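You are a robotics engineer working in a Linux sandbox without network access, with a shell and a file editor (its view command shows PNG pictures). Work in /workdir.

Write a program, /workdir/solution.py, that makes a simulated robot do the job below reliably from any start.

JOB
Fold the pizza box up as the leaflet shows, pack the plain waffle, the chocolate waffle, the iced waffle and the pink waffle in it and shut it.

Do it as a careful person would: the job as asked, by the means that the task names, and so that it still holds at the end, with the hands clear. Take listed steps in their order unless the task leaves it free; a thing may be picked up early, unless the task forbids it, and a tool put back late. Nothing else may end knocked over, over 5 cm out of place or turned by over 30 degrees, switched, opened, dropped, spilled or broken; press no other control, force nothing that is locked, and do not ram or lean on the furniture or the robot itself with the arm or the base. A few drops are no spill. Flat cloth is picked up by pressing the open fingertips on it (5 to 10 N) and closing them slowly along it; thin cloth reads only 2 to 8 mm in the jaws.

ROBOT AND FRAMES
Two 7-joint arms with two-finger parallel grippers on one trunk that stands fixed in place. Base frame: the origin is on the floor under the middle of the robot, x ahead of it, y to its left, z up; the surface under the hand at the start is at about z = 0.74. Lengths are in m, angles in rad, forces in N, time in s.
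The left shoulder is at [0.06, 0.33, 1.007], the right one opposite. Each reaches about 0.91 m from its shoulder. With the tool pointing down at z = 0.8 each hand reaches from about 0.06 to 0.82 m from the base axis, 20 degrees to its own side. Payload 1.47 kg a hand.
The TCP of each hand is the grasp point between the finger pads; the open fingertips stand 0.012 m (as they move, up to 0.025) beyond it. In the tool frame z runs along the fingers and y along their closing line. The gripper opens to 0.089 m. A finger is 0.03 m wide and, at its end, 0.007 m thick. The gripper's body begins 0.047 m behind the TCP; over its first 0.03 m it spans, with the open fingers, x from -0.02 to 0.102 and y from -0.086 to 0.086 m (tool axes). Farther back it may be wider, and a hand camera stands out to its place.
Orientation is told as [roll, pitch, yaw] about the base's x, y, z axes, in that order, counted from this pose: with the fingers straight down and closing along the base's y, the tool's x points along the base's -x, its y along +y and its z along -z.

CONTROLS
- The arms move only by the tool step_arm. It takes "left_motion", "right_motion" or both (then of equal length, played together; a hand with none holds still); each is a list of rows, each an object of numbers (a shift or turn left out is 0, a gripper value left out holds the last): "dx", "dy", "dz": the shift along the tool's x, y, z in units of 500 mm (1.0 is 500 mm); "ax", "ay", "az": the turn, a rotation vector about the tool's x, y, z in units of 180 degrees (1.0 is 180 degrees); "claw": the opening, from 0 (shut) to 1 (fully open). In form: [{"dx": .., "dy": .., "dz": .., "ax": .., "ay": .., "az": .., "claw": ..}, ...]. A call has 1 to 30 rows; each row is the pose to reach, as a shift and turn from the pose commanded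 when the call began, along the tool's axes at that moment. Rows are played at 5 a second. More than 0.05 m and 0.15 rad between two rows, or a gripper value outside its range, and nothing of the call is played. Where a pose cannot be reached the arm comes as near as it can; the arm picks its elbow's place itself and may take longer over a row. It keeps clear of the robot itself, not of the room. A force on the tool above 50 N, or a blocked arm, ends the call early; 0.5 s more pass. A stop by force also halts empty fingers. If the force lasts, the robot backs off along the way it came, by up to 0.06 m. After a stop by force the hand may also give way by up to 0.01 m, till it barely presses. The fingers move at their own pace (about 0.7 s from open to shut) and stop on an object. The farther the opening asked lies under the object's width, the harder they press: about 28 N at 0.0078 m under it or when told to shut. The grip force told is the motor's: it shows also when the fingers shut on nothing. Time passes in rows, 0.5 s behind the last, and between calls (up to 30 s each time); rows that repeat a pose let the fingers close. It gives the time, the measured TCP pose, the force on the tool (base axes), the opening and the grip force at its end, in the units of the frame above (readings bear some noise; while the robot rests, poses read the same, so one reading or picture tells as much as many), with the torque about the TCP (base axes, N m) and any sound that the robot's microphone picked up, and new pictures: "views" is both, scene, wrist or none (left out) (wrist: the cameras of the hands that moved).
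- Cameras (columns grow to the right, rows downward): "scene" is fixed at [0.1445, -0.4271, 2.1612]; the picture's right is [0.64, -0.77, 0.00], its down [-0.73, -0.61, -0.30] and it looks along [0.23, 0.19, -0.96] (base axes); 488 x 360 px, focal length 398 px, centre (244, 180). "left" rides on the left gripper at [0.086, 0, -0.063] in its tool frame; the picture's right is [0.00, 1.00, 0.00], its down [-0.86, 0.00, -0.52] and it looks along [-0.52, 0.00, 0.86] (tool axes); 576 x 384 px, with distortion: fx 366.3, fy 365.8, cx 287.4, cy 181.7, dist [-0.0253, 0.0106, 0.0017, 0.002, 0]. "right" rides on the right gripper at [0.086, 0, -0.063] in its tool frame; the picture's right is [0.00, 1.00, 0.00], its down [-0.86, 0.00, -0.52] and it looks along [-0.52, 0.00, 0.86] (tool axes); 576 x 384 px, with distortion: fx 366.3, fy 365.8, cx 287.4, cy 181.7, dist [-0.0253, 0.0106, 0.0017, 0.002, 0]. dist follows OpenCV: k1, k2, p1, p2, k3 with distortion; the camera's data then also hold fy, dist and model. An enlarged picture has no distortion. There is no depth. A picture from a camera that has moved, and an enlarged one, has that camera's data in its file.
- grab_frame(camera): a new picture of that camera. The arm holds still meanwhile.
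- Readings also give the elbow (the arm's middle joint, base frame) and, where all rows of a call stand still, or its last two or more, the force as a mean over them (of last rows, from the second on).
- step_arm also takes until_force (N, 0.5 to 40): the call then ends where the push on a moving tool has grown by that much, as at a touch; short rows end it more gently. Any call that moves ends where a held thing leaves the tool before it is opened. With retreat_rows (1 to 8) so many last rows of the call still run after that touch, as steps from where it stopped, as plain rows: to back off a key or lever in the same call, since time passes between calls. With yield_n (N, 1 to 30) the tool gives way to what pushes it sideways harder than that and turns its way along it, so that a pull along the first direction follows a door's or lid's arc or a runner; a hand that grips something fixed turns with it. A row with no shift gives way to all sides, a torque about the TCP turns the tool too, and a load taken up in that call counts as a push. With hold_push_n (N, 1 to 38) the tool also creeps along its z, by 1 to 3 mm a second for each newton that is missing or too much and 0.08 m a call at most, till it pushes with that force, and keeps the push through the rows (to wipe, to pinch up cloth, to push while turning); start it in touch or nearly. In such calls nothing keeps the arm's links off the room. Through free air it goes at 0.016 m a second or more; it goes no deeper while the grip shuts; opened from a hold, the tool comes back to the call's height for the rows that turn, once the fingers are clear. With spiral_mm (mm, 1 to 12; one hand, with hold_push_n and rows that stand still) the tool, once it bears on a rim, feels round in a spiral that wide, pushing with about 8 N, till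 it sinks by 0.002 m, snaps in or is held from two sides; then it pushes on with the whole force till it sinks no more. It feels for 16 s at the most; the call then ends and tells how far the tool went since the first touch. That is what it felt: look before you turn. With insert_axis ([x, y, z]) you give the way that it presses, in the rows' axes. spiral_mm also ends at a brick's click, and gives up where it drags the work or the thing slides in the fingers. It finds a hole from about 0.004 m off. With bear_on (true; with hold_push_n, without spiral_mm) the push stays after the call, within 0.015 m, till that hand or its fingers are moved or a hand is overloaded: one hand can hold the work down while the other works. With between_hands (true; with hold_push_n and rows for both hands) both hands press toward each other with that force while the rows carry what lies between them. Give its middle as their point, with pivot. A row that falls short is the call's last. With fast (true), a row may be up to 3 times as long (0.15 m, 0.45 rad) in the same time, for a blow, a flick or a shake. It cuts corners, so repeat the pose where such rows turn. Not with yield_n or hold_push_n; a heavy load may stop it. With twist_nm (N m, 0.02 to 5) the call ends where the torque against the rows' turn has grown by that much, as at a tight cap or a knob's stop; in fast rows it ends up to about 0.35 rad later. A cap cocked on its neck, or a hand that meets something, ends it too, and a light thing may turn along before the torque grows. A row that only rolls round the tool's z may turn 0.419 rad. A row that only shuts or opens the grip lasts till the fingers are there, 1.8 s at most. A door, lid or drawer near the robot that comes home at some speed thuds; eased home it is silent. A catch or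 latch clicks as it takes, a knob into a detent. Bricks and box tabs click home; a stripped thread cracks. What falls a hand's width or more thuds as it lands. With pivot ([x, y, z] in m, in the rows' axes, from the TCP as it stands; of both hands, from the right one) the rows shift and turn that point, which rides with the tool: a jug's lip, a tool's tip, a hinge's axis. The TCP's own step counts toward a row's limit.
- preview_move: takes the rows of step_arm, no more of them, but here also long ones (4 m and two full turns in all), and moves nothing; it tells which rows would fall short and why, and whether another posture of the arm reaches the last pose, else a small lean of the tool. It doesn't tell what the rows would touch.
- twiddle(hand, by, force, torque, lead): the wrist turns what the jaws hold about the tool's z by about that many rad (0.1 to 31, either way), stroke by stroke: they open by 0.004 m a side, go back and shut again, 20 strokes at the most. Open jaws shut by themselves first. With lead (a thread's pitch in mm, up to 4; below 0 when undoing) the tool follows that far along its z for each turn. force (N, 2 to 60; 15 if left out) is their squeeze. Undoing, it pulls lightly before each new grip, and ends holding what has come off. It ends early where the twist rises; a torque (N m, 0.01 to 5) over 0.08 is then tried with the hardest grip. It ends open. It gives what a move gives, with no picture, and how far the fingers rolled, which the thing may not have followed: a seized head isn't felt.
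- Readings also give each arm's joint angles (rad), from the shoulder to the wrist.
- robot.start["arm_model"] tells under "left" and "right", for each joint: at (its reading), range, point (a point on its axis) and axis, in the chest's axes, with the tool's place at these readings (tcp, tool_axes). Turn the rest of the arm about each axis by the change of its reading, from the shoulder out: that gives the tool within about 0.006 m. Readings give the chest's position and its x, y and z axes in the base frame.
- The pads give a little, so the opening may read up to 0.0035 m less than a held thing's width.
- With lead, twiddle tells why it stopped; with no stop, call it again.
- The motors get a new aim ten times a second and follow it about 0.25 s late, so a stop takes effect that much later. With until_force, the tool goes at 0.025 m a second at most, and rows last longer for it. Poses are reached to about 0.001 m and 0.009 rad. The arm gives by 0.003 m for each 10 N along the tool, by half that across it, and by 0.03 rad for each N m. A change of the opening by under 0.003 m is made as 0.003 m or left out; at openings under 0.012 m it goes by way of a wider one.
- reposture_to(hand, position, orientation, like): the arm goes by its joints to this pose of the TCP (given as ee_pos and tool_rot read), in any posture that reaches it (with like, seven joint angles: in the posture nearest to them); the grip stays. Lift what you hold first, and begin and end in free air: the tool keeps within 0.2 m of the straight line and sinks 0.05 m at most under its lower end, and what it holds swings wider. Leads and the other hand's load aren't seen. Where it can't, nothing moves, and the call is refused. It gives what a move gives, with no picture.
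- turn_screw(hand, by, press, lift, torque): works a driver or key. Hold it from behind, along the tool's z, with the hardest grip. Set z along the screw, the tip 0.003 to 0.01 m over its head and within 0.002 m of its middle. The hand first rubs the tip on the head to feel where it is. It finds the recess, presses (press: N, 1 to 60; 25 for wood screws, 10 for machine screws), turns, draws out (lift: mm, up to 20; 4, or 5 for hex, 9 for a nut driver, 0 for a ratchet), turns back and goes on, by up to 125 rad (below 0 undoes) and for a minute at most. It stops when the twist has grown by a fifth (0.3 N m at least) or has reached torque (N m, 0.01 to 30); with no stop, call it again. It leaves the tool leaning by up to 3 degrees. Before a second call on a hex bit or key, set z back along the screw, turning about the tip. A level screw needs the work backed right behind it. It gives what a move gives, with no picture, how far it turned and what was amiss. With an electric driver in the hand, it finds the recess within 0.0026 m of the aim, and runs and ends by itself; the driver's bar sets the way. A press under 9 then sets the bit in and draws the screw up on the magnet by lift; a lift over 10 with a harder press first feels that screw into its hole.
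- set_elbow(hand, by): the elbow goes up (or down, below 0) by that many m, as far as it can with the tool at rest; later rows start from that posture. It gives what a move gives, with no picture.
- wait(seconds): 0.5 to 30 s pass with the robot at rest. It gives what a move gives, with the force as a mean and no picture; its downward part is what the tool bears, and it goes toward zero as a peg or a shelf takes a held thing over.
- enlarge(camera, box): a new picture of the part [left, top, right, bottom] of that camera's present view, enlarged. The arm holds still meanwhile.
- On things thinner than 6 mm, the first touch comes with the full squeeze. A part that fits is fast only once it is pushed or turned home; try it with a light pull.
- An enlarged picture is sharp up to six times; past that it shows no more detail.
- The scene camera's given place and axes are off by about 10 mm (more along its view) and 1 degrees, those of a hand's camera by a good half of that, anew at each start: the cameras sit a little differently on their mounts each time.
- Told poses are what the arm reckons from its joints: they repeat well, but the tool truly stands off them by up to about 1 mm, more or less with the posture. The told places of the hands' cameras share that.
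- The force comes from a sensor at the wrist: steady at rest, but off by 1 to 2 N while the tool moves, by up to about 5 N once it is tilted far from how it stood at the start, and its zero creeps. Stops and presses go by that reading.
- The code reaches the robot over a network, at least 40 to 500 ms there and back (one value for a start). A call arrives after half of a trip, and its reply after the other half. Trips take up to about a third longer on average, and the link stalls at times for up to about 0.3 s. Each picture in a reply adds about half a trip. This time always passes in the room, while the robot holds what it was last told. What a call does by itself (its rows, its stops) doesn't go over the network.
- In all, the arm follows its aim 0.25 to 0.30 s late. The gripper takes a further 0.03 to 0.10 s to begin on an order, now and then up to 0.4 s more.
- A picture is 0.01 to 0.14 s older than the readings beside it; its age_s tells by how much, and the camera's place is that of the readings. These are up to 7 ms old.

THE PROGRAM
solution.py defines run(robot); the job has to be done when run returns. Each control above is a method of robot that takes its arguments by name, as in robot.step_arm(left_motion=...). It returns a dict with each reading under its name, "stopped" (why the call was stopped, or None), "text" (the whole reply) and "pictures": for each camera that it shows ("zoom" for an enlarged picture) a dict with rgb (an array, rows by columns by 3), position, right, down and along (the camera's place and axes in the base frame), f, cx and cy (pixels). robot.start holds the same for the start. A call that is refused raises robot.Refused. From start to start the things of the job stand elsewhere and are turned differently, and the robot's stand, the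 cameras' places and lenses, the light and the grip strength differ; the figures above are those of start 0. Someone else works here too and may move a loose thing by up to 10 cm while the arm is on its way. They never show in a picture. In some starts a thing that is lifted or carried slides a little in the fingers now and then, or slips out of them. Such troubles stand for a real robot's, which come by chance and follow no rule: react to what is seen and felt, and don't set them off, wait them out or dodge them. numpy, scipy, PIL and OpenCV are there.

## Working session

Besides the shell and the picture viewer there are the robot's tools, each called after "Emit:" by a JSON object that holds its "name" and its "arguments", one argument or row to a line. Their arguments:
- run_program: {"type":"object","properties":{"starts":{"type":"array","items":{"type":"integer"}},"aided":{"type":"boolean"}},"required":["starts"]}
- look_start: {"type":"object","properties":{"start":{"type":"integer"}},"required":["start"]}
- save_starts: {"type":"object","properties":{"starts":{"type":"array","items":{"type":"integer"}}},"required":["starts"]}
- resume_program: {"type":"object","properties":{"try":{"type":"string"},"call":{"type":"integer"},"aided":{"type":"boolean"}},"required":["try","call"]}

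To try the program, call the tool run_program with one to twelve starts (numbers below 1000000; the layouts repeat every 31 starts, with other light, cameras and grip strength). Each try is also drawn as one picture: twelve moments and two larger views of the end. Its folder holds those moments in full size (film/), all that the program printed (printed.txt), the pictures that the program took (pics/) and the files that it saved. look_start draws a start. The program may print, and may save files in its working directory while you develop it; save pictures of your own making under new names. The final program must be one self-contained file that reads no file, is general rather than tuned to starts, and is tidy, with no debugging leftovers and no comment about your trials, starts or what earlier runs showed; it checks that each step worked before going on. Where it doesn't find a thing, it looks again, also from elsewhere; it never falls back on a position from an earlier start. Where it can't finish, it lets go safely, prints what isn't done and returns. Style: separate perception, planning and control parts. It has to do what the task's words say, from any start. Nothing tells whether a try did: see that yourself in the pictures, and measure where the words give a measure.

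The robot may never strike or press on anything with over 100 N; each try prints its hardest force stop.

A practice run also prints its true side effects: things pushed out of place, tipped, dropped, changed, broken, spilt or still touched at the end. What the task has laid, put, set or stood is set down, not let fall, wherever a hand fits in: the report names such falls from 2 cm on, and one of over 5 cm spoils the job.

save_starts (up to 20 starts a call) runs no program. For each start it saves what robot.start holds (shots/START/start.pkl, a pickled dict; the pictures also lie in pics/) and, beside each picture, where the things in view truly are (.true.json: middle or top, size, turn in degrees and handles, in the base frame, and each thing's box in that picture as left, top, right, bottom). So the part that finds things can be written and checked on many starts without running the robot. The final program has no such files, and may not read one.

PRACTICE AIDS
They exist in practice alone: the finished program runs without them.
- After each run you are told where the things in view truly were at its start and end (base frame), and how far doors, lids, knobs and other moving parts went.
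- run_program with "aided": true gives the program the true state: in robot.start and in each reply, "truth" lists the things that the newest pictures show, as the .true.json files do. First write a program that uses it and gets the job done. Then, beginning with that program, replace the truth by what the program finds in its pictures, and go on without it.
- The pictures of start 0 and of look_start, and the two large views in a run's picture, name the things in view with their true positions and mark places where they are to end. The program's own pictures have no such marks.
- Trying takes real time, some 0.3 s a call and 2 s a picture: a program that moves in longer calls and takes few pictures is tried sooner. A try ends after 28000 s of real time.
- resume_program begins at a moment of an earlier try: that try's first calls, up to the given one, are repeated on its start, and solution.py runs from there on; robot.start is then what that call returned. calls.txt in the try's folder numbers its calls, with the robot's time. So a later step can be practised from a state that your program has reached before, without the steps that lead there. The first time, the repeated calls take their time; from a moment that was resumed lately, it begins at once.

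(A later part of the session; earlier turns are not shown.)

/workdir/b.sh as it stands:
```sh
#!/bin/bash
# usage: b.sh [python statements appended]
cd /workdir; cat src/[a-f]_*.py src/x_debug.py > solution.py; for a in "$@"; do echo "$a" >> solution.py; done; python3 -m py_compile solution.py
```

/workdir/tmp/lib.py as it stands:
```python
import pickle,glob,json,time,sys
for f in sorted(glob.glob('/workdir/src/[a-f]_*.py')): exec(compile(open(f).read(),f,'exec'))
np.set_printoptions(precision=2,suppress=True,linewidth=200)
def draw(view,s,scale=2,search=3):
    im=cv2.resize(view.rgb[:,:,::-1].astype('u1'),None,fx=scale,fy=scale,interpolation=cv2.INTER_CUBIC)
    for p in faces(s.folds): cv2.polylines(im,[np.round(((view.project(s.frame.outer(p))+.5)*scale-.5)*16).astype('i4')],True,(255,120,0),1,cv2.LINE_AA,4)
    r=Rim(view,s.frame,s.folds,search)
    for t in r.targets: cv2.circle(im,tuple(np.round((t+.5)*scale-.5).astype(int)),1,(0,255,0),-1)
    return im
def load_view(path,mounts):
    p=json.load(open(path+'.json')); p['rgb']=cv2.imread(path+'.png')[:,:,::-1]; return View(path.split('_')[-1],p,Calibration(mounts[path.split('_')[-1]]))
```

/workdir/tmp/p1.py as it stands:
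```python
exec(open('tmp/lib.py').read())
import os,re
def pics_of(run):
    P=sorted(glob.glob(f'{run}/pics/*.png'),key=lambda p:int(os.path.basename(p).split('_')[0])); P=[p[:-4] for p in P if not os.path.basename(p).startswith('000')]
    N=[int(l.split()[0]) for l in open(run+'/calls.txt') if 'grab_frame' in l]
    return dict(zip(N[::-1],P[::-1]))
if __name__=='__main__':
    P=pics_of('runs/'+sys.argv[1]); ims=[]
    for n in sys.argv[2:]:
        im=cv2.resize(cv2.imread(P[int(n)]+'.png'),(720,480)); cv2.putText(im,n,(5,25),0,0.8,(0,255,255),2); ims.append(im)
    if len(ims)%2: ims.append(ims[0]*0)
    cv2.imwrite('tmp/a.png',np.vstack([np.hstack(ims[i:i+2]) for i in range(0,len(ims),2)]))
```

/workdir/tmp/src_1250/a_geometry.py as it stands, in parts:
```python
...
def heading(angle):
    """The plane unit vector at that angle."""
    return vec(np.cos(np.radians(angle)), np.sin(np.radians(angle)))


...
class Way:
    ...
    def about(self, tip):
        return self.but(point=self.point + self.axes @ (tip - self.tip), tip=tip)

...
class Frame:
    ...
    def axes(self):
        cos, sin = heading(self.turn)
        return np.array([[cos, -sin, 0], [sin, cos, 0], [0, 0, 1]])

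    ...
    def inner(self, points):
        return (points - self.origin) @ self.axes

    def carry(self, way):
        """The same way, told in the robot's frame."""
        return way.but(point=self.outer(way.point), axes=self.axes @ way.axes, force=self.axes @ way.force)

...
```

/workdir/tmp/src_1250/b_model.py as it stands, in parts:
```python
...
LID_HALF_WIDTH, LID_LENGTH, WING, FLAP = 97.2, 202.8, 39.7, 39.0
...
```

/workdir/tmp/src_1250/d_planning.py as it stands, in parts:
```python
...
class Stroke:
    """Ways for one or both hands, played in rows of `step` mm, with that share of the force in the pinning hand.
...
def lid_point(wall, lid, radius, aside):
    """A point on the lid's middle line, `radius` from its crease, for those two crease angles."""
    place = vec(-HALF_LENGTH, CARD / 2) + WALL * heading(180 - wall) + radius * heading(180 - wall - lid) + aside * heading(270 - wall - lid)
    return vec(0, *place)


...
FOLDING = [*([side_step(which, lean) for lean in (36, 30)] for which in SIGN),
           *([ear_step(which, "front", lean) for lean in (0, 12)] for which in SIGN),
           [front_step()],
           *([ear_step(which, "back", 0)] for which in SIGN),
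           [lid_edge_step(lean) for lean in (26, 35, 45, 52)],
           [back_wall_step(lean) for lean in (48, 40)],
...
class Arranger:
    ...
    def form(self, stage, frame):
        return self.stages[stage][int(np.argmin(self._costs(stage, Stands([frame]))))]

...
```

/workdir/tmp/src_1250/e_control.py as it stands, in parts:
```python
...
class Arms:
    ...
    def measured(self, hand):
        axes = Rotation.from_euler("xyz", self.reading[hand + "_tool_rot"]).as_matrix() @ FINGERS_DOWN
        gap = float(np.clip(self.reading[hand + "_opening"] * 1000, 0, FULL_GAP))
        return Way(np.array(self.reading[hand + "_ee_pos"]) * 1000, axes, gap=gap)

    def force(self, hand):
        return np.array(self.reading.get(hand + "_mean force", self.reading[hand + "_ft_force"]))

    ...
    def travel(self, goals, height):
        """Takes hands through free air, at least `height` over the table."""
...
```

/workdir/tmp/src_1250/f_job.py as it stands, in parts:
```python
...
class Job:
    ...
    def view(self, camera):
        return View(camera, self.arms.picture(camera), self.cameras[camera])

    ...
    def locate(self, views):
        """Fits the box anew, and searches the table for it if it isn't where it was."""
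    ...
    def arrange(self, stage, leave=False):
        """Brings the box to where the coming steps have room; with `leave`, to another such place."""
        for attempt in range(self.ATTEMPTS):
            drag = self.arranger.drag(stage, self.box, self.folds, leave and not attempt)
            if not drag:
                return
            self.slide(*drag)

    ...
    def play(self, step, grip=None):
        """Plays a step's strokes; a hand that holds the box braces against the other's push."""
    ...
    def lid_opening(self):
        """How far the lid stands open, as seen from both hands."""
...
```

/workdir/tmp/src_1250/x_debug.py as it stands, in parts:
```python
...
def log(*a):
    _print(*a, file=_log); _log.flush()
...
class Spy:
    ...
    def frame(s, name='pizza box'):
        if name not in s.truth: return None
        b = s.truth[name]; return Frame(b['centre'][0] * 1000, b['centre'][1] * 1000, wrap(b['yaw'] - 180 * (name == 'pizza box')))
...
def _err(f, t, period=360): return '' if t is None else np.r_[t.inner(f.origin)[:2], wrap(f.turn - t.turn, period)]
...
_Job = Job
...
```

```bash
cd /workdir; sed -n '/== 12/,$p' runs/101_start1199/log.txt | cut -c1-170 | grep -v "0.566, 0.141, 0.778\] 40$\|out of reach\|spot iced\|spot pink\|spot choc" | sed -n '28,120p'; python3 tmp/p1.py 101_start1199 309 311 313 326
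```

```text
!! trying again: the hand can't get at the plain waffle
  #401 fit right [515.8  -2.3   6.8] agr 0.65 err [-0.1  0.8 -0.2]
  #420 fit right [515.4  -2.6   6.9] agr 0.70 err [-0.5  0.4 -0.1]
!! trying again: the hand can't get at the plain waffle
  #424 fit right [515.1  -0.2   6.9] agr 0.64 err [-0.5  2.9 -0.1]
  #443 fit right [515.3  -2.1   6.8] agr 0.71 err [-0.6  1.  -0.2]
!! trying again: the plain waffle isn't where it was
  #450 fit right [515.9  -2.8   6.8] agr 0.65 err [-0.1  0.2 -0.2]
  #456 fit right [516.   -2.7   6.8] agr 0.70 err [ 0.1  0.3 -0.2]
!! trying again: the hand can't get at the plain waffle
  #460 fit right [515.6  -2.3   6.8] agr 0.69 err [-0.3  0.7 -0.2]
  #479 fit right [515.7  -2.4   6.8] agr 0.72 err [-0.3  0.6 -0.2]
!! trying again: the hand can't get at the plain waffle
  #483 fit right [515.8  -1.6   6.8] agr 0.66 err [-0.   1.4 -0.2]
  #502 fit right [515.7  -2.7   6.8] agr 0.71 err [-0.2  0.4 -0.2]
!! trying again: the hand can't get at the plain waffle
  #506 fit right [515.6  -3.1   6.8] agr 0.72 err [-0.4 -0.  -0.2]
  #525 fit right [515.6  -2.2   6.8] agr 0.70 err [-0.3  0.8 -0.2]
!! trying again: the hand can't get at the plain waffle
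  #529 fit right [515.7  -2.9   6.9] agr 0.70 err [-0.3  0.2 -0.1]
  #548 fit right [515.7  -2.7   6.8] agr 0.70 err [-0.3  0.3 -0.2]
!! trying again: the hand can't get at the plain waffle
  #552 fit right [515.7  -2.6   6.8] agr 0.67 err [-0.3  0.5 -0.2]
  #571 fit right [515.2  -2.6   6.8] agr 0.71 err [-0.7  0.5 -0.2]
!! trying again: the hand can't get at the plain waffle
  #575 fit right [515.4  -2.5   6.8] agr 0.68 err [-0.5  0.6 -0.2]
  #594 fit right [515.5  -2.5   6.8] agr 0.71 err [-0.5  0.6 -0.2]
!! trying again: the hand can't get at the plain waffle
  #598 fit right [516.3  -2.7   6.7] agr 0.68 err [ 0.3  0.2 -0.3]
  #617 fit right [515.8  -2.3   6.8] agr 0.69 err [-0.1  0.7 -0.2]
!! trying again: the hand can't get at the plain waffle
  #621 fit right [515.6  -2.5   6.8] agr 0.66 err [-0.3  0.5 -0.2]
  #640 fit right [515.5  -2.2   6.8] agr 0.72 err [-0.4  0.8 -0.2]
!! trying again: the hand can't get at the plain waffle
  #644 fit right [515.9  -2.4   6.8] agr 0.65 err [-0.1  0.7 -0.2]
  #650 fit right [515.5  -2.5   6.8] agr 0.69 err [-0.4  0.6 -0.2]
!! trying again: the plain waffle isn't where it was
  #657 fit right [515.7  -2.1   6.9] agr 0.66 err [-0.2  0.9 -0.1]
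  take plain 30 1 True [204.5 156.8   0. ]
!! trying again: the plain waffle isn't in the fingers
  #691 fit right [513.  -4.   8.] agr 0.70 err [-0.  0. -0.]
  #693 spot plain [0.563, 0.144, 0.777] 39
  #695 spot plain [0.563, 0.144, 0.777] 39
  #697 spot plain [0.563, 0.144, 0.777] 39
  #699 spot plain [0.563, 0.144, 0.777] 39
  #702 spot plain [0.563, 0.144, 0.777] 39
  #704 spot plain [0.563, 0.144, 0.777] 39
  #706 spot plain [543.7 147.3  34. ] 0.0 in box [ 51.5 145.5] err [-14.6  13.    2. ] [0.563, 0.144, 0.777] 39
  #708 fit right [512.6  -3.4   7.9] agr 0.69 err [-0.3  0.6 -0.1]
  #710 spot plain [0.563, 0.144, 0.777] 39
!! trying again: the plain waffle isn't where it was
  #715 fit right [512.5  -3.7   8. ] agr 0.69 err [-0.5  0.4  0. ]
  #717 spot plain [0.563, 0.144, 0.777] 39
  #719 spot plain [576.6 131.1  33. ] 0.0 in box [ 82.3 124.4] err [  4.7 -18.2   1. ] [0.563, 0.144, 0.777] 39
  #721 fit right [512.7  -3.6   8. ] agr 0.69 err [-0.2  0.4 -0. ]
  #723 spot plain [551.  146.7  29. ] 0.0 in box [ 58.8 143.6] err [-8.7  8.7 -3. ] [0.563, 0.144, 0.777] 39
!! trying again: the plain waffle isn't where it was
  #728 fit right [512.6  -3.    8. ] agr 0.67 err [-0.3  1.1  0. ]
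  #730 spot plain [0.563, 0.144, 0.777] 39
  #732 spot plain [0.563, 0.144, 0.777] 39
  #734 spot plain [0.563, 0.144, 0.777] 39
  #736 spot plain [0.563, 0.144, 0.777] 39
  #739 spot plain [0.563, 0.144, 0.777] 39
  #741 spot plain [0.563, 0.144, 0.777] 39
  #743 spot plain [0.563, 0.144, 0.777] 39
  #745 spot plain [0.563, 0.144, 0.777] 39
!! trying again: the plain waffle isn't to be seen
  #749 fit right [512.9  -3.4   8. ] agr 0.72 err [-0.1  0.6  0. ]
  #751 spot plain [0.563, 0.144, 0.777] 39
  #753 spot plain [0.563, 0.144, 0.777] 39
  #755 spot plain [0.563, 0.144, 0.777] 39
  #757 spot plain [0.563, 0.144, 0.777] 39
  #760 spot plain [0.563, 0.144, 0.777] 39
  #762 spot plain [0.563, 0.144, 0.777] 39
  #764 spot plain [0.563, 0.144, 0.777] 39
  #766 spot plain [551.  151.4  35. ] 0.0 in box [ 59.3 148. ] err [-6.3 12.7  3. ] [0.563, 0.144, 0.777] 39
  #768 spot plain [0.563, 0.144, 0.777] 39
  #770 spot plain [0.563, 0.144, 0.777] 39
  #772 spot plain [0.563, 0.144, 0.777] 39
  #774 spot plain [0.563, 0.144, 0.777] 39
  #777 spot plain [0.563, 0.144, 0.777] 39
  #779 spot plain [0.563, 0.144, 0.777] 39
  #781 spot plain [0.563, 0.144, 0.777] 39
  #783 spot plain [551.  150.4  35. ] 0.0 in box [ 59.1 147. ] err [-6.8 11.8  3. ] [0.563, 0.144, 0.777] 39
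  take plain 0 -1 False [193.5 204.5   0. ]
   gap 50.5 0.0509 1.3
  #791 fit right [512.5  -3.2   8. ] agr 0.74 err [-0.4  0.9  0. ]
  #797 spot plain [686. 224.  82.] 0.0 in box [203.6 200.7] err [-1.  -0.2  1. ] [0.686, 0.225, 0.749] 0
  #799 fit right [512.5  -3.9   8. ] agr 0.75 err [-0.5  0.2  0. ]
  #801 spot plain [686. 223.  82.] 0.0 in box [203.5 200.4] err [-2.  -0.3  1. ] [0.686, 0.225, 0.749] 0
  take plain 0 -1 False [44.  34.5  0. ]
   drift -1
   gap 47.0 0.048 2.1
```

View /workdir/tmp/a.png

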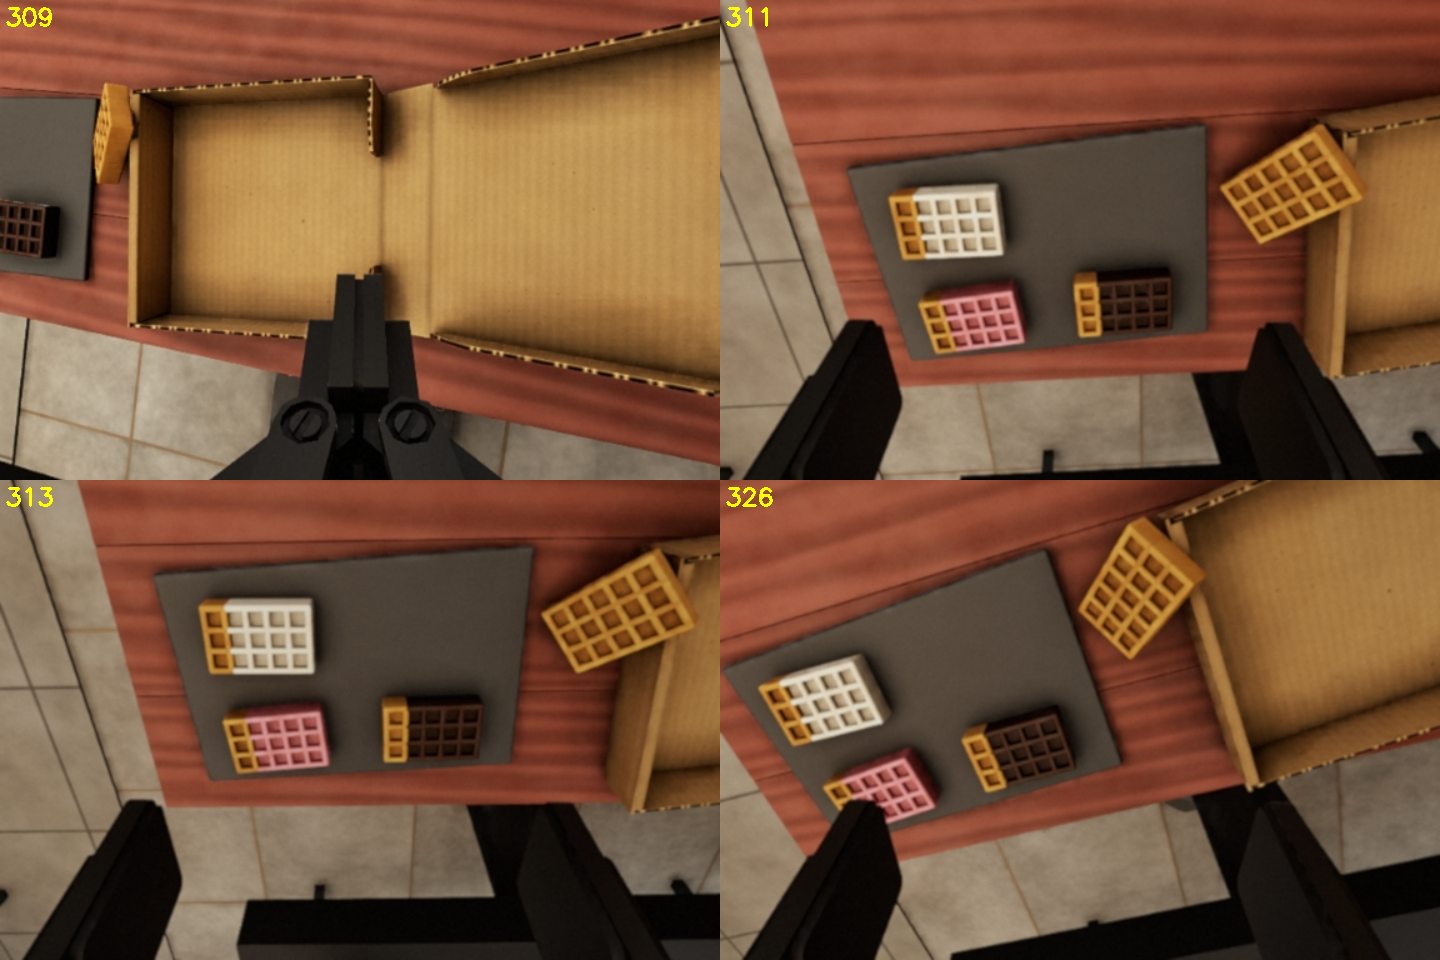

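```bash
cd /workdir; cat tmp/t_ear.py | head -30; cat > tmp/t_tuck.py <<'EOF'
def TEST(job):
    stage = len(FOLDING) + 1
    job.arrange(stage); job.lid_opening(); step = job.arranger.form(stage, job.box)
    job.travel(left=job.box.carry(step.strokes[0].ways["left"][0])); job.locate([job.view("right")])
    strokes = list(step.strokes[:8])
    for st in step.strokes[8:11]:
        strokes += [Stroke({h: [w[i]] for h, w in st.ways.items()}, st.step) for i in range(len(st.ways['left']))]
    strokes += step.strokes[11:]
    move = job.arms.move
    def spy(ways, *a, **k):
        r = move(ways, *a, **k)
        if k.get('push') and len(ways) == 2:
            SPY.grab_frame(camera='scene'); B = job.box.axes.T; T = SPY.truth
            ang = [T['pizza box ' + k]['now'] for k in ('back wall', 'lid', 'lid flap')]
            tip = lid_point(ang[0], ang[1], LID_LENGTH, 0)[1:] + FLAP * heading(180 - sum(ang))
            log('   ', job.box.inner(ways['left'][0].point)[1:], 'meas', job.box.inner(job.arms.measured('left').about(ways['left'][0].tip).point)[1:], 'FL', B @ job.arms.force('left'), 'FR', B @ job.arms.force('right'), _err(SPY.frame(), job.box), np.array(ang), 'tip', tip)
        return r
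    job.arms.move = spy
    _Job.play(job, replace(step, strokes=strokes))
    job.arms.move = move
    job.lid_opening()
EOF
./b.sh "RESUME='/workdir/runs/101_start1207/state_13.pkl'" "$(cat tmp/t_tuck.py)"
```

```text
def TEST(job):
    step = job.arranger.form(2, job.box); grip = job.pin_down(step)
    def show(tag):
        SPY.grab_frame(camera='scene'); T = SPY.truth
        log(tag, {k: round(T['pizza box ' + k]['now'], 1) for k in ('right side', 'right front ear') if 'pizza box ' + k in SPY.fresh}, np.round(job.box.axes.T @ job.arms.force('left')), _err(SPY.frame(), job.box))
    show('pinned')
    job.travel(left=job.box.carry(step.strokes[0].ways['left'][0]))
    for i, stroke in enumerate(step.strokes):
        ways = [job.box.carry(w) for w in stroke.ways['left']]
        for part in ([ways[:7], ways[7:9], ways[9:10], ways[10:11], ways[11:]] if i == 1 else [ways]):
            job.arms.move({'left': part, 'right': [grip] * len(part)}, stroke.step, push=3); show(f'stroke {i}')
    job.release('right'); job.overlook('left', 30); show('end')
```

Emit:
{"name": "resume_program", "arguments": {
  "try": "101_start1207",
  "call": 354,
  "aided": true
}}

```text
start 1207: the program ran to its end; ended at 872 s after 41 calls; force stops 0; side effects: none; picture: runs/102_start1207/film.png
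truly, at the start (base frame, m): pizza box middle [0.593, -0.23, 0.741], turned 168.0 degrees; plain waffle middle [0.807, 0.191, 0.757], turned 92.0 degrees; pizza box inside top [0.593, -0.231, 0.743], turned 168.0 degrees; chocolate waffle middle [0.805, 0.103, 0.757], turned 87.0 degrees; iced waffle middle [0.682, 0.194, 0.757], turned 85.0 degrees; pink waffle middle [0.68, 0.106, 0.757], turned 91.0 degrees; pizza box right side middle [0.47, -0.203, 0.741], turned to 0.0 degrees (shut 90.0, open 0.0); pizza box right front ear middle [0.499, -0.074, 0.741], turned to -0.0 degrees (shut 90.0, open 0.0); pizza box right back ear middle [0.443, -0.33, 0.741], turned to 0.0 degrees (shut 90.0, open 0.0); pizza box front wall middle [0.621, -0.102, 0.741], turned to -0.0 degrees (shut 90.0, open 0.0); pizza box wall top middle [0.627, -0.075, 0.741], turned to 0.0 degrees (shut 90.0, open 0.0); pizza box inner wall middle [0.632, -0.049, 0.741], turned to 0.0 degrees (shut 90.0, open 0.0); pizza box back wall middle [0.565, -0.358, 0.741], turned to -0.0 degrees (shut 90.0, open 0.0); pizza box left side middle [0.716, -0.256, 0.741], turned to 0.0 degrees (shut 90.0, open 0.0); pizza box left front ear middle [0.744, -0.127, 0.741], turned to -0.0 degrees (shut 90.0, open 0.0)
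truly, at the end (base frame, m): pizza box middle [0.536, -0.078, 0.741], turned -179.0 degrees; pizza box inside top [0.536, -0.08, 0.743], turned -179.0 degrees; pizza box wall top middle [0.535, 0.026, 0.789], turned to 90.7 degrees (shut 90.0, open 0.0); pizza box lid middle [0.536, -0.085, 0.787], turned to 93.7 degrees (shut 90.0, open 0.0); pizza box lid flap middle [0.535, 0.017, 0.766], turned to 86.0 degrees (shut 90.0, open 0.0); pizza box inner wall middle [0.535, 0.022, 0.766], turned to 88.5 degrees (shut 90.0, open 0.0); pizza box front wall middle [0.535, 0.029, 0.766], turned to 89.4 degrees (shut 90.0, open 0.0); pizza box left lid wing middle [0.631, -0.081, 0.769], turned to 98.1 degrees (shut 90.0, open 0.0); pizza box back wall middle [0.537, -0.186, 0.766], turned to 87.5 degrees (shut 90.0, open 0.0); pizza box right lid wing middle [0.441, -0.083, 0.768], turned to 95.5 degrees (shut 90.0, open 0.0); pizza box left side middle [0.638, -0.077, 0.766], turned to 89.9 degrees (shut 90.0, open 0.0); pizza box right side middle [0.435, -0.079, 0.766], turned to 90.2 degrees (shut 90.0, open 0.0); waffle board middle [0.744, 0.149, 0.744], turned 89.0 degrees
truly, parts that move: pizza box right side turns from 90 (shut) to 0 (open) degrees: 0 at the start, 0 to 161.2 on the way, 90.2 at the end; pizza box right front ear turns from 90 (shut) to 0 (open) degrees: -0 at the start, -78.7 to 164.3 on the way, 89.6 at the end; pizza box right back ear turns from 90 (shut) to 0 (open) degrees: 0 at the start, -78.7 to 167.4 on the way, 89.4 at the end; pizza box front wall turns from 90 (shut) to 0 (open) degrees: -0 at the start, -0.1 to 90.9 on the way, 89.4 at the end; pizza box wall top turns from 90 (shut) to 0 (open) degrees: 0 at the start, 0 to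 96.9 on the way, 90.7 at the end; pizza box inner wall turns from 90 (shut) to 0 (open) degrees: 0 at the start, 0 to 108.2 on the way, 88.5 at the end; pizza box back wall turns from 90 (shut) to 0 (open) degrees: -0 at the start, -0.1 to 90.5 on the way, 87.5 at the end; pizza box left side turns from 90 (shut) to 0 (open) degrees: 0 at the start, 0 to 161.3 on the way, 89.9 at the end
```

```bash
cd /workdir; grep -v ' fit left+' $(ls -d runs/*/ | tail -1)log.txt | cut -c1-200
```

```text
  opening 153.7 44 fW=99 nW=96 FL=48
  #359 fit right [538.  -80.    0.4] agr 0.72 err [1.  0.  0.4] [28.2 -1.2 44. ]
    [122.7  90.4] meas [122.9  90.7] FL [-0.2 -0.5  0.6] FR [0.5 0.5 0. ] [-0.9  3.  -0.4] [90.5 74.5 47.6] tip [122.6  81.2]
    [106.9  82.3] meas [106.5  83.2] FL [0.3 1.5 0.5] FR [-0.  -1.7 -0.2] [-1.  -1.   0.6] [87.5 78.8 54.6] tip [117.8  72.2]
    [98.1 80.1] meas [96.6 79.6] FL [-1.1  3.9  1.4] FR [ 0.3 -3.5 -0.5] [-2.   0.   0.6] [86.7 80.2 80.3] tip [103.3  59.6]
    [92.3 78.7] meas [92.  79.3] FL [-0.7  6.6  2.3] FR [ 1.4 -6.5 -1.1] [-1.  -1.   0.6] [86.1 80.4 92.6] tip [94.7 58.6]
    [93.5 68.2] meas [92.6 69. ] FL [-0.1  6.7  2.2] FR [ 1.3 -6.2 -0.8] [-1.  -1.   0.6] [86.4 83.  95.6] tip [93.1 48.1]
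    [94.2 57.7] meas [93.8 58.1] FL [0.  5.9 1.3] FR [ 1.4 -5.  -1. ] [-1.  -1.  -0.4] [86.8 85.8 94.4] tip [93.9 36.8]
    [106.1  59.4] meas [106.3  59.8] FL [-0.  -0.5 -0.2] FR [0.5 0.5 0.1] [-1.9  2.   0.6] [86.8 85.8 90.2] tip [96.7 37.1]
    [51.6 73.5] meas [52.1 73.9] FL [ 0.2 -0.5  0.4] FR [0.6 0.6 0.2] [-1.9  2.   0.6] [86.8 85.8 90.2] tip [96.7 37.1]
    [52.9 62.4] meas [53.5 62.5] FL [-0.2 -1.1  1.7] FR [0.5 0.6 0.1] [-1.9  2.   0.6] [87.1 89.4 89.1] tip [96.4 23.1]
    [53.4 51.2] meas [54.2 50.4] FL [ 0.1 -0.5  0. ] FR [0.5 0.7 0.2] [-1.9  2.   0.6] [87.5 93.7 86. ] tip [96.   6.5]
    [ 53.4 111.2] meas [ 54.1 111.5] FL [-0.  -0.5  0. ] FR [0.6 0.5 0.1] [-1.9  2.   0.6] [87.5 93.7 86. ] tip [96.   6.5]
  opening 3.4 88 BW=88 LID=94 fW=98 nW=96 FL=86
end 871.7 BW=88 LID=94 fW=98 nW=96 FL=86
```

```bash
cd /workdir; ./b.sh "RESUME='/workdir/runs/101_start1207/state_13.pkl'"; sed -n '/^37[01] /p;/^369 /p' runs/101_start1207/joints.txt | cut -c1-260; grep -n "^37[01]" runs/101_start1207/calls.txt | cut -c1-400
```

```text
369 step_arm 854 | [534, 0, 890] [0.4, 0.4, 0.3, 1.8, -0.4, 0.9, 0.9] gap 60.3 sq 0.7 F [0, -1, 0] | [538, -213, 787] [-0.1, 0.5, 0.1, 2.1, 1.1, 1.0, -0.9] gap 0.0 sq 22.5 F [1, 0, 0]
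370 step_arm 855 | [533, 15, 856] [0.2, 0.4, 0.4, 2.0, -0.2, 0.6, 0.8] gap 60.3 sq 0.0 F [0, 0, 0] | [538, -213, 787] [-0.1, 0.5, 0.1, 2.1, 1.1, 1.0, -0.9] gap 0.0 sq 22.5 F [0, 0, 0]
371 step_arm 861 | [533, -4, 833] [0.1, 0.4, 0.5, 2.1, -0.2, 0.4, 0.7] gap 61.1 sq 3.7 F [0, -4, 7] | [538, -214, 786] [-0.1, 0.5, 0.1, 2.1, 1.1, 1.0, -0.9] gap 0.0 sq 22.8 F [0, 0, 0]
370:370 855.4 s step_arm
371:371 861.0 s step_arm
```

Emit:
{"name": "resume_program", "arguments": {
  "try": "101_start1207",
  "call": 354,
  "aided": true
}}

```text
start 1207: the program ran to its end; ended at 860 s after 23 calls; force stops 0; side effects: none; picture: runs/103_start1207/film.png
truly, at the start (base frame, m): pizza box middle [0.593, -0.23, 0.741], turned 168.0 degrees; plain waffle middle [0.807, 0.191, 0.757], turned 92.0 degrees; pizza box inside top [0.593, -0.231, 0.743], turned 168.0 degrees; chocolate waffle middle [0.805, 0.103, 0.757], turned 87.0 degrees; iced waffle middle [0.682, 0.194, 0.757], turned 85.0 degrees; pink waffle middle [0.68, 0.106, 0.757], turned 91.0 degrees; pizza box right side middle [0.47, -0.203, 0.741], turned to 0.0 degrees (shut 90.0, open 0.0); pizza box right front ear middle [0.499, -0.074, 0.741], turned to -0.0 degrees (shut 90.0, open 0.0); pizza box right back ear middle [0.443, -0.33, 0.741], turned to 0.0 degrees (shut 90.0, open 0.0); pizza box front wall middle [0.621, -0.102, 0.741], turned to -0.0 degrees (shut 90.0, open 0.0); pizza box wall top middle [0.627, -0.075, 0.741], turned to 0.0 degrees (shut 90.0, open 0.0); pizza box inner wall middle [0.632, -0.049, 0.741], turned to 0.0 degrees (shut 90.0, open 0.0); pizza box back wall middle [0.565, -0.358, 0.741], turned to -0.0 degrees (shut 90.0, open 0.0); pizza box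 left side middle [0.716, -0.256, 0.741], turned to 0.0 degrees (shut 90.0, open 0.0); pizza box left front ear middle [0.744, -0.127, 0.741], turned to -0.0 degrees (shut 90.0, open 0.0)
truly, at the end (base frame, m): pizza box middle [0.537, -0.074, 0.741], turned -180.0 degrees; pizza box inside top [0.537, -0.076, 0.743], turned -180.0 degrees; pizza box wall top middle [0.537, 0.03, 0.789], turned to 90.7 degrees (shut 90.0, open 0.0); pizza box lid middle [0.537, -0.081, 0.787], turned to 93.9 degrees (shut 90.0, open 0.0); pizza box inner wall middle [0.537, 0.026, 0.766], turned to 88.5 degrees (shut 90.0, open 0.0); pizza box lid flap middle [0.537, 0.021, 0.765], turned to 85.7 degrees (shut 90.0, open 0.0); pizza box front wall middle [0.537, 0.033, 0.766], turned to 89.4 degrees (shut 90.0, open 0.0); pizza box left lid wing middle [0.631, -0.078, 0.768], turned to 98.1 degrees (shut 90.0, open 0.0); pizza box right lid wing middle [0.442, -0.078, 0.768], turned to 95.5 degrees (shut 90.0, open 0.0); pizza box back wall middle [0.537, -0.181, 0.766], turned to 87.5 degrees (shut 90.0, open 0.0); pizza box left side middle [0.638, -0.074, 0.766], turned to 89.9 degrees (shut 90.0, open 0.0); pizza box right side middle [0.435, -0.074, 0.766], turned to 90.2 degrees (shut 90.0, open 0.0); waffle board middle [0.744, 0.149, 0.744], turned 89.0 degrees
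truly, parts that move: pizza box right side turns from 90 (shut) to 0 (open) degrees: 0 at the start, 0 to 90.3 on the way, 90.2 at the end; pizza box right front ear turns from 90 (shut) to 0 (open) degrees: -0 at the start, -0 to 89.6 on the way, 89.6 at the end; pizza box right back ear turns from 90 (shut) to 0 (open) degrees: 0 at the start, 0 to 90 on the way, 89.4 at the end; pizza box front wall turns from 90 (shut) to 0 (open) degrees: -0 at the start, -0 to 89.4 on the way, 89.4 at the end; pizza box wall top turns from 90 (shut) to 0 (open) degrees: 0 at the start, 0 to 90.7 on the way, 90.7 at the end; pizza box inner wall turns from 90 (shut) to 0 (open) degrees: 0 at the start, 0 to 88.5 on the way, 88.5 at the end; pizza box back wall turns from 90 (shut) to 0 (open) degrees: -0 at the start, -0 to 90.5 on the way, 87.5 at the end; pizza box left side turns from 90 (shut) to 0 (open) degrees: 0 at the start, 0 to 89.9 on the way, 89.9 at the end
```

```bash
cd /workdir; grep -v ' fit left+' $(ls -d runs/*/ | tail -1)log.txt | cut -c1-200 | head -30
```

```text
== 13 call 354 t=0 
  opening 153.4 43 fW=99 nW=96 FL=48
  #359 fit right [538.1 -80.3   0.4] agr 0.72 err [ 1.1 -0.3  0.4] [28.2 -1.3 43.9]
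  play shut form 1 margin [23.5]
    #361 [0. 0. 0.] [-0.  0. -0.] [ 0. -0.  0.] [-1.1  0.3 -0.4] nW=96 FL=48
    #363 [0. 0. 0.] [0. 0. 0.] [-0.  0. -0.] [-1.1  0.3 -0.4] fW=99 FL=48
    #364 [0. 0. 0.] [ 1. -0. -0.] [-0.  0. -0.] [-1.1  1.3 -0.4] LID=6 fW=99 nW=96 FL=48
    #365 [-0. -1.  1.] [0. 1. 3.] [-0.  0. -0.] [-1.1  2.3 -0.4] BW=90 LID=60 FL=48
    #366 [0. 0. 0.] [-0.  0. -1.] [ 0. -0.  2.] [-1.1  2.3 -0.4] BW=90 LID=60 fW=99 nW=96 FL=48
    #367 [0. 0. 0.] [-0. -1.  0.] [1. 0. 2.] [-1.1  2.3 -0.4] BW=90 LID=59 fW=99 nW=96 FL=48
    #368 [0. 0. 0.] [ 0. -1.  0.] [0. 0. 0.] [-1.1  2.3 -0.4] BW=90 LID=64 fW=99 nW=96 FL=48
    #369 [0. 0. 0.] [1. 0. 0.] [-0. -1.  0.] [-1.1  2.3 -0.4] BW=90 LID=64 nW=96 FL=48
    #370 [0. 0. 0.] [1. 0. 0.] [-0. -1.  0.] [-1.1  2.3 -0.4] BW=90 LID=75 FL=48
    #371 [0. 0. 0.] [0. 1. 0.] [ 0. -1.  0.] [-1.1  5.3 -0.4] BW=87 LID=86 FL=90
    #372 [0. 0. 0.] [1. 1. 0.] [-0. -1. -0.] [-1.1  6.3 -0.4] BW=88 LID=94 FL=86
    #373 [0. 0. 0.] [0. 1. 0.] [ 0. -0. -0.] [-1.1  6.3 -0.4] BW=88 LID=94 FL=86
    #374 [0. 0. 0.] [0. 1. 0.] [ 0. -1.  0.] [-1.1  6.3 -0.4] BW=88 LID=94 nW=96 FL=86
  opening 3.2 71 BW=88 LID=94 fW=98 nW=96 FL=86
== 14 call 377 t=860 BW=88 LID=94 fW=98 nW=96 FL=86
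end 859.7 BW=88 LID=94 fW=98 nW=96 FL=86
```

```bash
cd /workdir; for n in 1181 1196; do sed -n '/play front wall/,/== 5/p' runs/101_start$n/log.txt | cut -c1-150 | sed 's/fB=-3[0-9] nB=-3[0-9]//' ; done; sed -n '/blocked/,+3p' runs/101_start1181/log.txt | cut -c1-200; grep -B6 "blocked" runs/101_start1181/log.txt | head -8 | cut -c1-160
```

```text
  play front wall form 0 margin [13.]
    #178 [ 0. 18.  4.] [ 0. 15.  0.] [ -2. -12.  33.] [1.2 0.5 0.3] fB=-40 nB=-39
    edge -1.2
    #179 [ 0. 15. 12.] [1. 9. 8.] [ -1. -10.  33.] [ 0.6 -0.3  0.3] fB=-40 nB=-39 WT=24 IW=37
    #181 [ 0.  2. -2.] [-0.  3. -0.] [-0. -2. 31.] [ 0.6 -0.3  0.3] fB=-40 nB=-39 FW=31 WT=18 IW=27
    #182 [-0.  3.  2.] [0. 3. 2.] [-0. -3. 31.] [ 0.6 -0.3  0.3] fB=-40 nB=-39 WT=19 IW=27
    #183 [-0.  9. 20.] [ 2.  5. 16.] [-2. -6. 33.] [ 0.6 -0.3  0.3] fB=-40 nB=-39 WT=33 IW=32
    #184 [-0.  0. 13.] [ 1.  0. 11.] [-2.  0. 32.] [ 0.6 -0.3  0.3] fB=-40 nB=-39 IW=28
    #185 [-0. -6.  1.] [ 0. -2.  2.] [-0.  3. 30.] [ 0.6 -0.3  0.3] fB=-40 nB=-39 WT=97 IW=58
    #186 [ -0. -22.  -6.] [  0. -13.   0.] [ 0. 14. 24.] [0.3 1.1 0.3] fB=-40 nB=-39 WT=70 IW=108
    #188 [ 0.  0. 32.] [ 1.  3. 34.] [ 1. -1. 30.] [0.3 1.1 0.3] fB=-40 nB=-39 WT=70 IW=108
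  #193 fit left [ 504.9 -239.8   34.6] agr 0.73 err [-0.5 -0.6 -0.4]
  took front wall False | fB=-40 nB=-39 WT=70 IW=108
  #195 fit left [ 504.6 -239.5   34.5] agr 0.52 err [-0.6 -0.1 -0.5]
  #199 press right 31 -> 31.3 dz -0.5 [-1.6 -0.6 32.4]
  #200 fit left [ 504.3 -239.4   34.6] agr 0.52 err [-0.8  0.1 -0.4]
  play front wall form 0 margin [13.]
    #203 [ 0. 18.  4.] [1. 1. 1.] [ -1. -11.  31.] [ 0.8 -0.1  0.4] fB=-40 nB=-39 WT=70 IW=107
    edge 0.0
    #204 [-0. 15. 12.] [1. 1. 1.] [-1. -9. 32.] [1.3 0.7 0.4] fB=-40 nB=-39 WT=70 IW=107
    #206 [ 0.  3. -2.] [1. 1. 1.] [-2.  0. 32.] [1.3 0.7 0.4] fB=-40 nB=-39 WT=70 IW=107
    #207 [0. 3. 2.] [1. 1. 1.] [-2.  0. 32.] [1.3 0.7 0.4] fB=-40 nB=-39 WT=70 IW=106
    #208 [ 0.  9. 20.] [ 0. -1.  4.] [-1. -5. 31.] [1.3 0.7 0.4] fB=-40 nB=-39 WT=70 IW=106
    #209 [ 0.  0. 13.] [-0. -1.  2.] [-2.  2. 33.] [1.3 0.7 0.4] fB=-40 nB=-39 WT=70 IW=106
    #210 [ 0. -6.  1.] [0. 2. 5.] [ 0.  5. 31.] [1.3 0.7 0.4] fB=-40 nB=-39 WT=70 IW=106
    #211 [ -0. -22.  -6.] [ -0. -16.   1.] [-0. 14. 24.] [1.3 0.7 0.4] fB=-40 nB=-39 WT=71 IW=109
   #213 note: heard: click, click
    #213 [ 0.  0. 32.] [ 1. -2. 29.] [-1.  0. 31.] [1.3 0.7 0.4] fB=-40 nB=-39
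  #218 fit left [ 504.7 -238.8   34.7] agr 0.80 err [-0.7 -0.5 -0.3]
  took front wall True | fB=-40 nB=-39
== 5 call 218 t=576 fB=-40 nB=-39
  play front wall form 0 margin [17.]
    #172 [-0. 18.  4.] [ 0. 14.  0.] [ -0. -11.  31.] [0.7 0.2 0.1] fB=-40 nB=-39
    edge -1.5
    #173 [-0. 15. 12.] [1. 9. 9.] [ -1. -10.  31.] [ 0.2 -0.6  0.1] fB=-40 nB=-39 WT=18 IW=44
    #175 [ 0.  2. -2.] [ 0.  1. -1.] [-2. -1. 32.] [ 1.  -1.2  0.1] fB=-40 nB=-39 FW=30 WT=14 IW=34
    #176 [0. 3. 2.] [1. 2. 1.] [-1. -1. 32.] [ 1.  -1.2  0.1] fB=-40 nB=-39 WT=14 IW=34
    #177 [ 0.  9. 20.] [ 0.  4. 15.] [-1. -6. 31.] [ 1.  -1.2  0.1] fF=94 nF=94 fB=-40 nB=-39 WT=30 IW=41
    #178 [-0.  0. 13.] [ 1. -0. 10.] [-1. -0. 30.] [ 1.5 -0.4  0.1] fB=-40 nB=-39 WT=81 IW=36
    #179 [ 0. -6.  1.] [-0. -3.  2.] [-1.  4. 30.] [ 1.  -1.2  0.1] fB=-40 nB=-39 WT=97 IW=58
    #180 [ -0. -22.  -6.] [ -0. -14.  -2.] [-1. 13. 23.] [ 1.5 -0.4  0.1] fB=-40 nB=-39 WT=70 IW=108
    #182 [ 0.  0. 32.] [ 2. -0. 30.] [ 0. -2. 28.] [ 1.5 -0.4  0.1] fB=-40 nB=-39 WT=70 IW=108
   #186 note: left hand out of reach, approached as far as the arm can: row 17 (row 17: the arm is stretched; short by 0.008 m and 0.0 rad)
   #187 note: left hand out of reach, approached as far as the arm can: row 3 (row 3: the arm is stretched; short by 0.006 m and 0.0 rad)
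  #188 fit left [ 518.9 -199.2   35. ] agr 0.74 err [-0.4  1.3 -0. ]
  took front wall False | fB=-40 nB=-39 WT=70 IW=108
   #189 note: left hand out of reach, approached as far as the arm can: row 3 (row 3: the arm is stretched; short by 0.005 m and 0.0 rad)
   #190 note: left hand out of reach, approached as far as the arm can: row 3 (row 3: the arm is stretched; short by 0.005 m and 0.0 rad)
  #193 fit left [ 518.5 -198.7   35. ] agr 0.53 err [-0.5  1.9  0. ]
  #197 press right 31 -> 30.8 dz -0.2 [-1.1 -1.7 31.6]
  #198 fit left [ 518.9 -198.9   35. ] agr 0.53 err [-0.2  1.6  0. ]
  play front wall form 0 margin [17.]
    #201 [ 0. 18.  4.] [ 0. -0. -0.] [ -1. -12.  32.] [ 0.2 -1.6 -0. ] fB=-40 nB=-39 WT=70 IW=108
    edge 0.0
    #202 [-0. 15. 12.] [ 0. -0.  0.] [ -2. -10.  32.] [ 0.8 -0.7 -0. ] fB=-40 nB=-39 WT=70 IW=107
    #204 [ 0.  2. -2.] [ 0. -0. -0.] [-2. -1. 32.] [ 0.8 -0.7 -0. ] fB=-40 nB=-39 WT=70 IW=107
    #205 [0. 3. 2.] [ 0. -1. -0.] [-2. -1. 32.] [ 0.8 -0.7 -0. ] fB=-40 nB=-39 WT=70 IW=107
    #206 [-0.  9. 20.] [-0. -1.  2.] [-0. -6. 29.] [ 0.8 -0.7 -0. ] fB=-40 nB=-39 WT=70 IW=107
    #207 [-0.  0. 13.] [ 0. -3.  2.] [-1.  1. 32.] [ 0.8 -0.7 -0. ] fB=-40 nB=-39 WT=70 IW=107
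    #208 [-0. -6.  1.] [0. 0. 2.] [-1.  4. 30.] [ 0.8 -0.7 -0. ] fB=-40 nB=-39 WT=70 IW=106
    #209 [  0. -22.  -6.] [  0. -19.  -4.] [-1. 13. 24.] [-0.  -0.2 -0. ] fB=-40 nB=-39 WT=71 IW=109
   #211 note: heard: click, click
    #211 [ 0.  0. 32.] [ 0. -3. 26.] [-1. -2. 29.] [-0.  -0.2 -0. ] fB=-40 nB=-39
   #215 note: left hand out of reach, approached as far as the arm can: row 17 (row 17: the arm is stretched; short by 0.005 m and 0.0 rad)
  #217 fit left [ 517.1 -197.8   35.3] agr 0.70 err [-0.6  0.7  0.3]
  took front wall True | fB=-40 nB=-39
== 5 call 217 t=559 fB=-40 nB=-39
   #137 note: stopped in row 5 (left hand): the arm was blocked (arm near the other arm); the commanded pose is now the measured one
!! trying again: a move was stopped in row 5 (left hand): the arm was blocked (arm near the other arm); the commanded pose is now the measured one
  #142 fit right [ 505.5 -239.4   34.7] agr 0.79 err [-0.6 -0.  -0.3]
   #143 note: left hand out of reach, approached as far as the arm can: row 20 (row 20: the arm would meet the other arm; short by 0.012 m and 0.0 rad)
  #129 fit right [ 505.2 -239.5   34.7] agr 0.81 err [-1.   0.  -0.3]
   #130 note: left hand out of reach, approached as far as the arm can: row 20 (row 20: the arm would meet the other arm; short by 0.006 m and 0.0 rad)
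   #131 note: left hand out of reach, approached as far as the arm can: row 3 (row 3: the arm would meet the other arm; short by 0.006 m and 0.0 rad)
   #133 note: left hand out of reach, approached as far as the arm can: row 20 (row 20: the arm would meet the other arm; short by 0.008 m and 0.0 rad)
   #134 note: left hand out of reach, approached as far as the arm can: row 3 (row 3: the arm would meet the other arm; short by 0.006 m and 0.0 rad)
  #135 fit left [ 505.3 -240.4   34.7] agr 0.73 err [-1.4 -0.8 -0.3]
   #137 note: stopped in row 5 (left hand): the arm was blocked (arm near the other arm); the commanded pose is now the measured one
!! trying again: a move was stopped in row 5 (left hand): the arm was blocked (arm near the other arm); the commanded pose is now the measured one
```

```bash
cd /workdir; sed -n '/== 2 call/,/== 4 call/p' runs/101_start1181/log.txt | cut -c1-170; sed -n '/^12[89] /p;/^13[0-9] /p' runs/101_start1181/joints.txt | cut -c1-230; grep -c "other arm" runs/0[89]*_start*/log.txt runs/101*/log.txt | grep -v ":0"
```

```text
== 2 call 98 t=247 fF=-40 nF=-39 fB=-40 nB=-39
  #100 fit left [ 555.4 -260.6   14.4] agr 0.70 err [-0.7 -0.4 -0.6]
  #104 press right 22 -> 23.1 dz -0.1 [-0.2  0.1 23. ]
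  #105 fit left [ 555.5 -260.5   14.4] agr 0.71 err [-0.6 -0.4 -0.6]
  play near front ear form 0 margin [9.9]
  #116 fit left [ 555.6 -260.7   14.4] agr 0.74 err [-0.6 -0.6 -0.6]
  took near front ear True | fB=-40 nB=-39
== 3 call 116 t=287 fB=-40 nB=-39
  slide [ 555.6 -260.7   14.4] [ 505. -240.   35.] pinch near
   #119 jump
  #129 fit right [ 505.2 -239.5   34.7] agr 0.81 err [-1.   0.  -0.3]
   #130 note: left hand out of reach, approached as far as the arm can: row 20 (row 20: the arm would meet the other arm; short by 0.006 m and 0.0 rad)
   #131 note: left hand out of reach, approached as far as the arm can: row 3 (row 3: the arm would meet the other arm; short by 0.006 m and 0.0 rad)
   #133 note: left hand out of reach, approached as far as the arm can: row 20 (row 20: the arm would meet the other arm; short by 0.008 m and 0.0 rad)
   #134 note: left hand out of reach, approached as far as the arm can: row 3 (row 3: the arm would meet the other arm; short by 0.006 m and 0.0 rad)
  #135 fit left [ 505.3 -240.4   34.7] agr 0.73 err [-1.4 -0.8 -0.3]
   #137 note: stopped in row 5 (left hand): the arm was blocked (arm near the other arm); the commanded pose is now the measured one
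!! trying again: a move was stopped in row 5 (left hand): the arm was blocked (arm near the other arm); the commanded pose is now the measured one
  #142 fit right [ 505.5 -239.4   34.7] agr 0.79 err [-0.6 -0.  -0.3]
   #143 note: left hand out of reach, approached as far as the arm can: row 20 (row 20: the arm would meet the other arm; short by 0.012 m and 0.0 rad)
   #144 note: left hand out of reach, approached as far as the arm can: row 3 (row 3: the arm would meet the other arm; short by 0.012 m and 0.0 rad)
   #146 note: left hand out of reach, approached as far as the arm can: row 20 (row 20: the arm would meet the other arm; short by 0.012 m and 0.0 rad)
   #146 note: the left wrist leant on something, up to 10 N
   #147 note: left hand out of reach, approached as far as the arm can: row 3 (row 3: the arm would meet the other arm; short by 0.012 m and 0.0 rad)
  #148 fit left [ 505.4 -240.4   34.6] agr 0.71 err [-1.3 -0.9 -0.4]
  #152 press right 22 -> 24.2 dz 0.0 [ 0.  -1.1 23.4]
  #153 fit left [ 505.5 -240.5   34.6] agr 0.70 err [-1.3 -1.  -0.4]
  play far front ear form 0 margin [13.]
   #163 note: left hand out of reach, approached as far as the arm can: row 10 (row 10: the arm is stretched; short by 0.02 m and 0.0 rad)
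   #164 note: left hand out of reach, approached as far as the arm can: row 4 (row 4: the arm is stretched; short by 0.019 m and 0.0 rad)
  #165 fit left [ 505.2 -240.2   34.7] agr 0.62 err [-0.8  0.3 -0.3]
  took far front ear True | fB=-40 nB=-39
== 4 call 165 t=416 fB=-40 nB=-39
128 step_arm 318 | [552, 463, 1105] [-0.4, -0.1, 0.1, 1.8, 0.2, 1.2, -0.4] gap 0.0 sq 22.3 F [0, 0, 0] | [532, -366, 1024] [-0.5, -0.2, 0.2, 2.2, 0.7, 1.0, -1.2] gap 0.0 sq 22.6 F [0, 0, 0]
130 step_arm 324 | [445, -240, 1022] [0.9, 1.0, 0.8, 0.7, -1.2, 1.7, 1.9] gap 0.0 sq 22.4 F [0, 1, 1] | [549, -302, 836] [-0.3, 0.5, 0.2, 1.8, 0.3, 1.2, -0.8] gap 0.0 sq 22.6 F [0, 0, 0]
131 step_arm 326 | [446, -240, 1023] [0.9, 0.9, 0.8, 0.7, -1.1, 1.7, 1.9] gap 0.0 sq 22.6 F [0, 1, 1] | [549, -302, 835] [-0.3, 0.5, 0.2, 1.8, 0.3, 1.2, -0.8] gap 0.0 sq 22.5 F [0, 0, 0]
132 step_arm 331 | [555, 463, 1105] [-0.4, -0.1, 0.1, 1.8, 0.2, 1.1, -0.4] gap 0.0 sq 22.5 F [0, 1, 1] | [549, -303, 835] [-0.3, 0.5, 0.2, 1.8, 0.3, 1.2, -0.8] gap 0.0 sq 22.5 F [0, 0, 0]
133 step_arm 336 | [445, -239, 1022] [0.9, 0.9, 0.8, 0.7, -1.2, 1.7, 1.9] gap 0.0 sq 22.6 F [0, 1, 1] | [549, -303, 835] [-0.3, 0.5, 0.2, 1.8, 0.3, 1.2, -0.8] gap 0.0 sq 22.7 F [0, 0, 0]
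134 step_arm 337 | [445, -240, 1023] [0.9, 0.9, 0.8, 0.7, -1.2, 1.7, 2.0] gap 0.0 sq 22.5 F [0, 1, 1] | [549, -303, 835] [-0.3, 0.5, 0.2, 1.8, 0.3, 1.2, -0.8] gap 0.0 sq 23.1 F [0, 0, 0]
136 step_arm 341 | [445, -240, 1023] [0.9, 0.9, 0.8, 0.7, -1.2, 1.7, 2.0] gap 0.0 sq 22.1 F [0, 1, 0] | [548, -304, 772] [-0.4, 0.6, 0.3, 1.8, 0.2, 1.0, -0.8] gap 0.0 sq 23.0 F [0, 0, 0]
137 step_arm 343 | [445, -240, 1023] [0.9, 0.9, 0.8, 0.7, -1.2, 1.7, 2.0] gap 0.0 sq 22.3 F [0, 1, 0] | [549, -304, 766] [-0.4, 0.6, 0.3, 1.9, 0.2, 1.0, -0.8] gap 0.0 sq 22.3 F [-1, 0, 1]
138 step_arm 346 | [445, -240, 1023] [0.9, 0.9, 0.8, 0.7, -1.2, 1.7, 2.0] gap 0.0 sq 22.6 F [0, 1, 1] | [548, -304, 847] [-0.4, 0.5, 0.3, 1.8, 0.2, 1.2, -0.8] gap 29.9 sq 0.0 F [-1, 0, 0]
139 step_arm 351 | [553, 464, 1106] [-0.4, -0.1, 0.0, 1.8, 0.2, 1.2, -0.4] gap 0.0 sq 22.6 F [0, 0, 1] | [549, -304, 848] [-0.4, 0.5, 0.3, 1.8, 0.2, 1.2, -0.8] gap 29.9 sq 0.0 F [0, 0, 0]
runs/085_start1086/log.txt:5
runs/085_start1111/log.txt:6
runs/085_start1112/log.txt:6
runs/086_start1119/log.txt:4
runs/086_start1122/log.txt:12
runs/096_start1147/log.txt:10
runs/096_start1173/log.txt:15
runs/101_start1181/log.txt:10
runs/101_start1184/log.txt:12
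runs/101_start1204/log.txt:10
```

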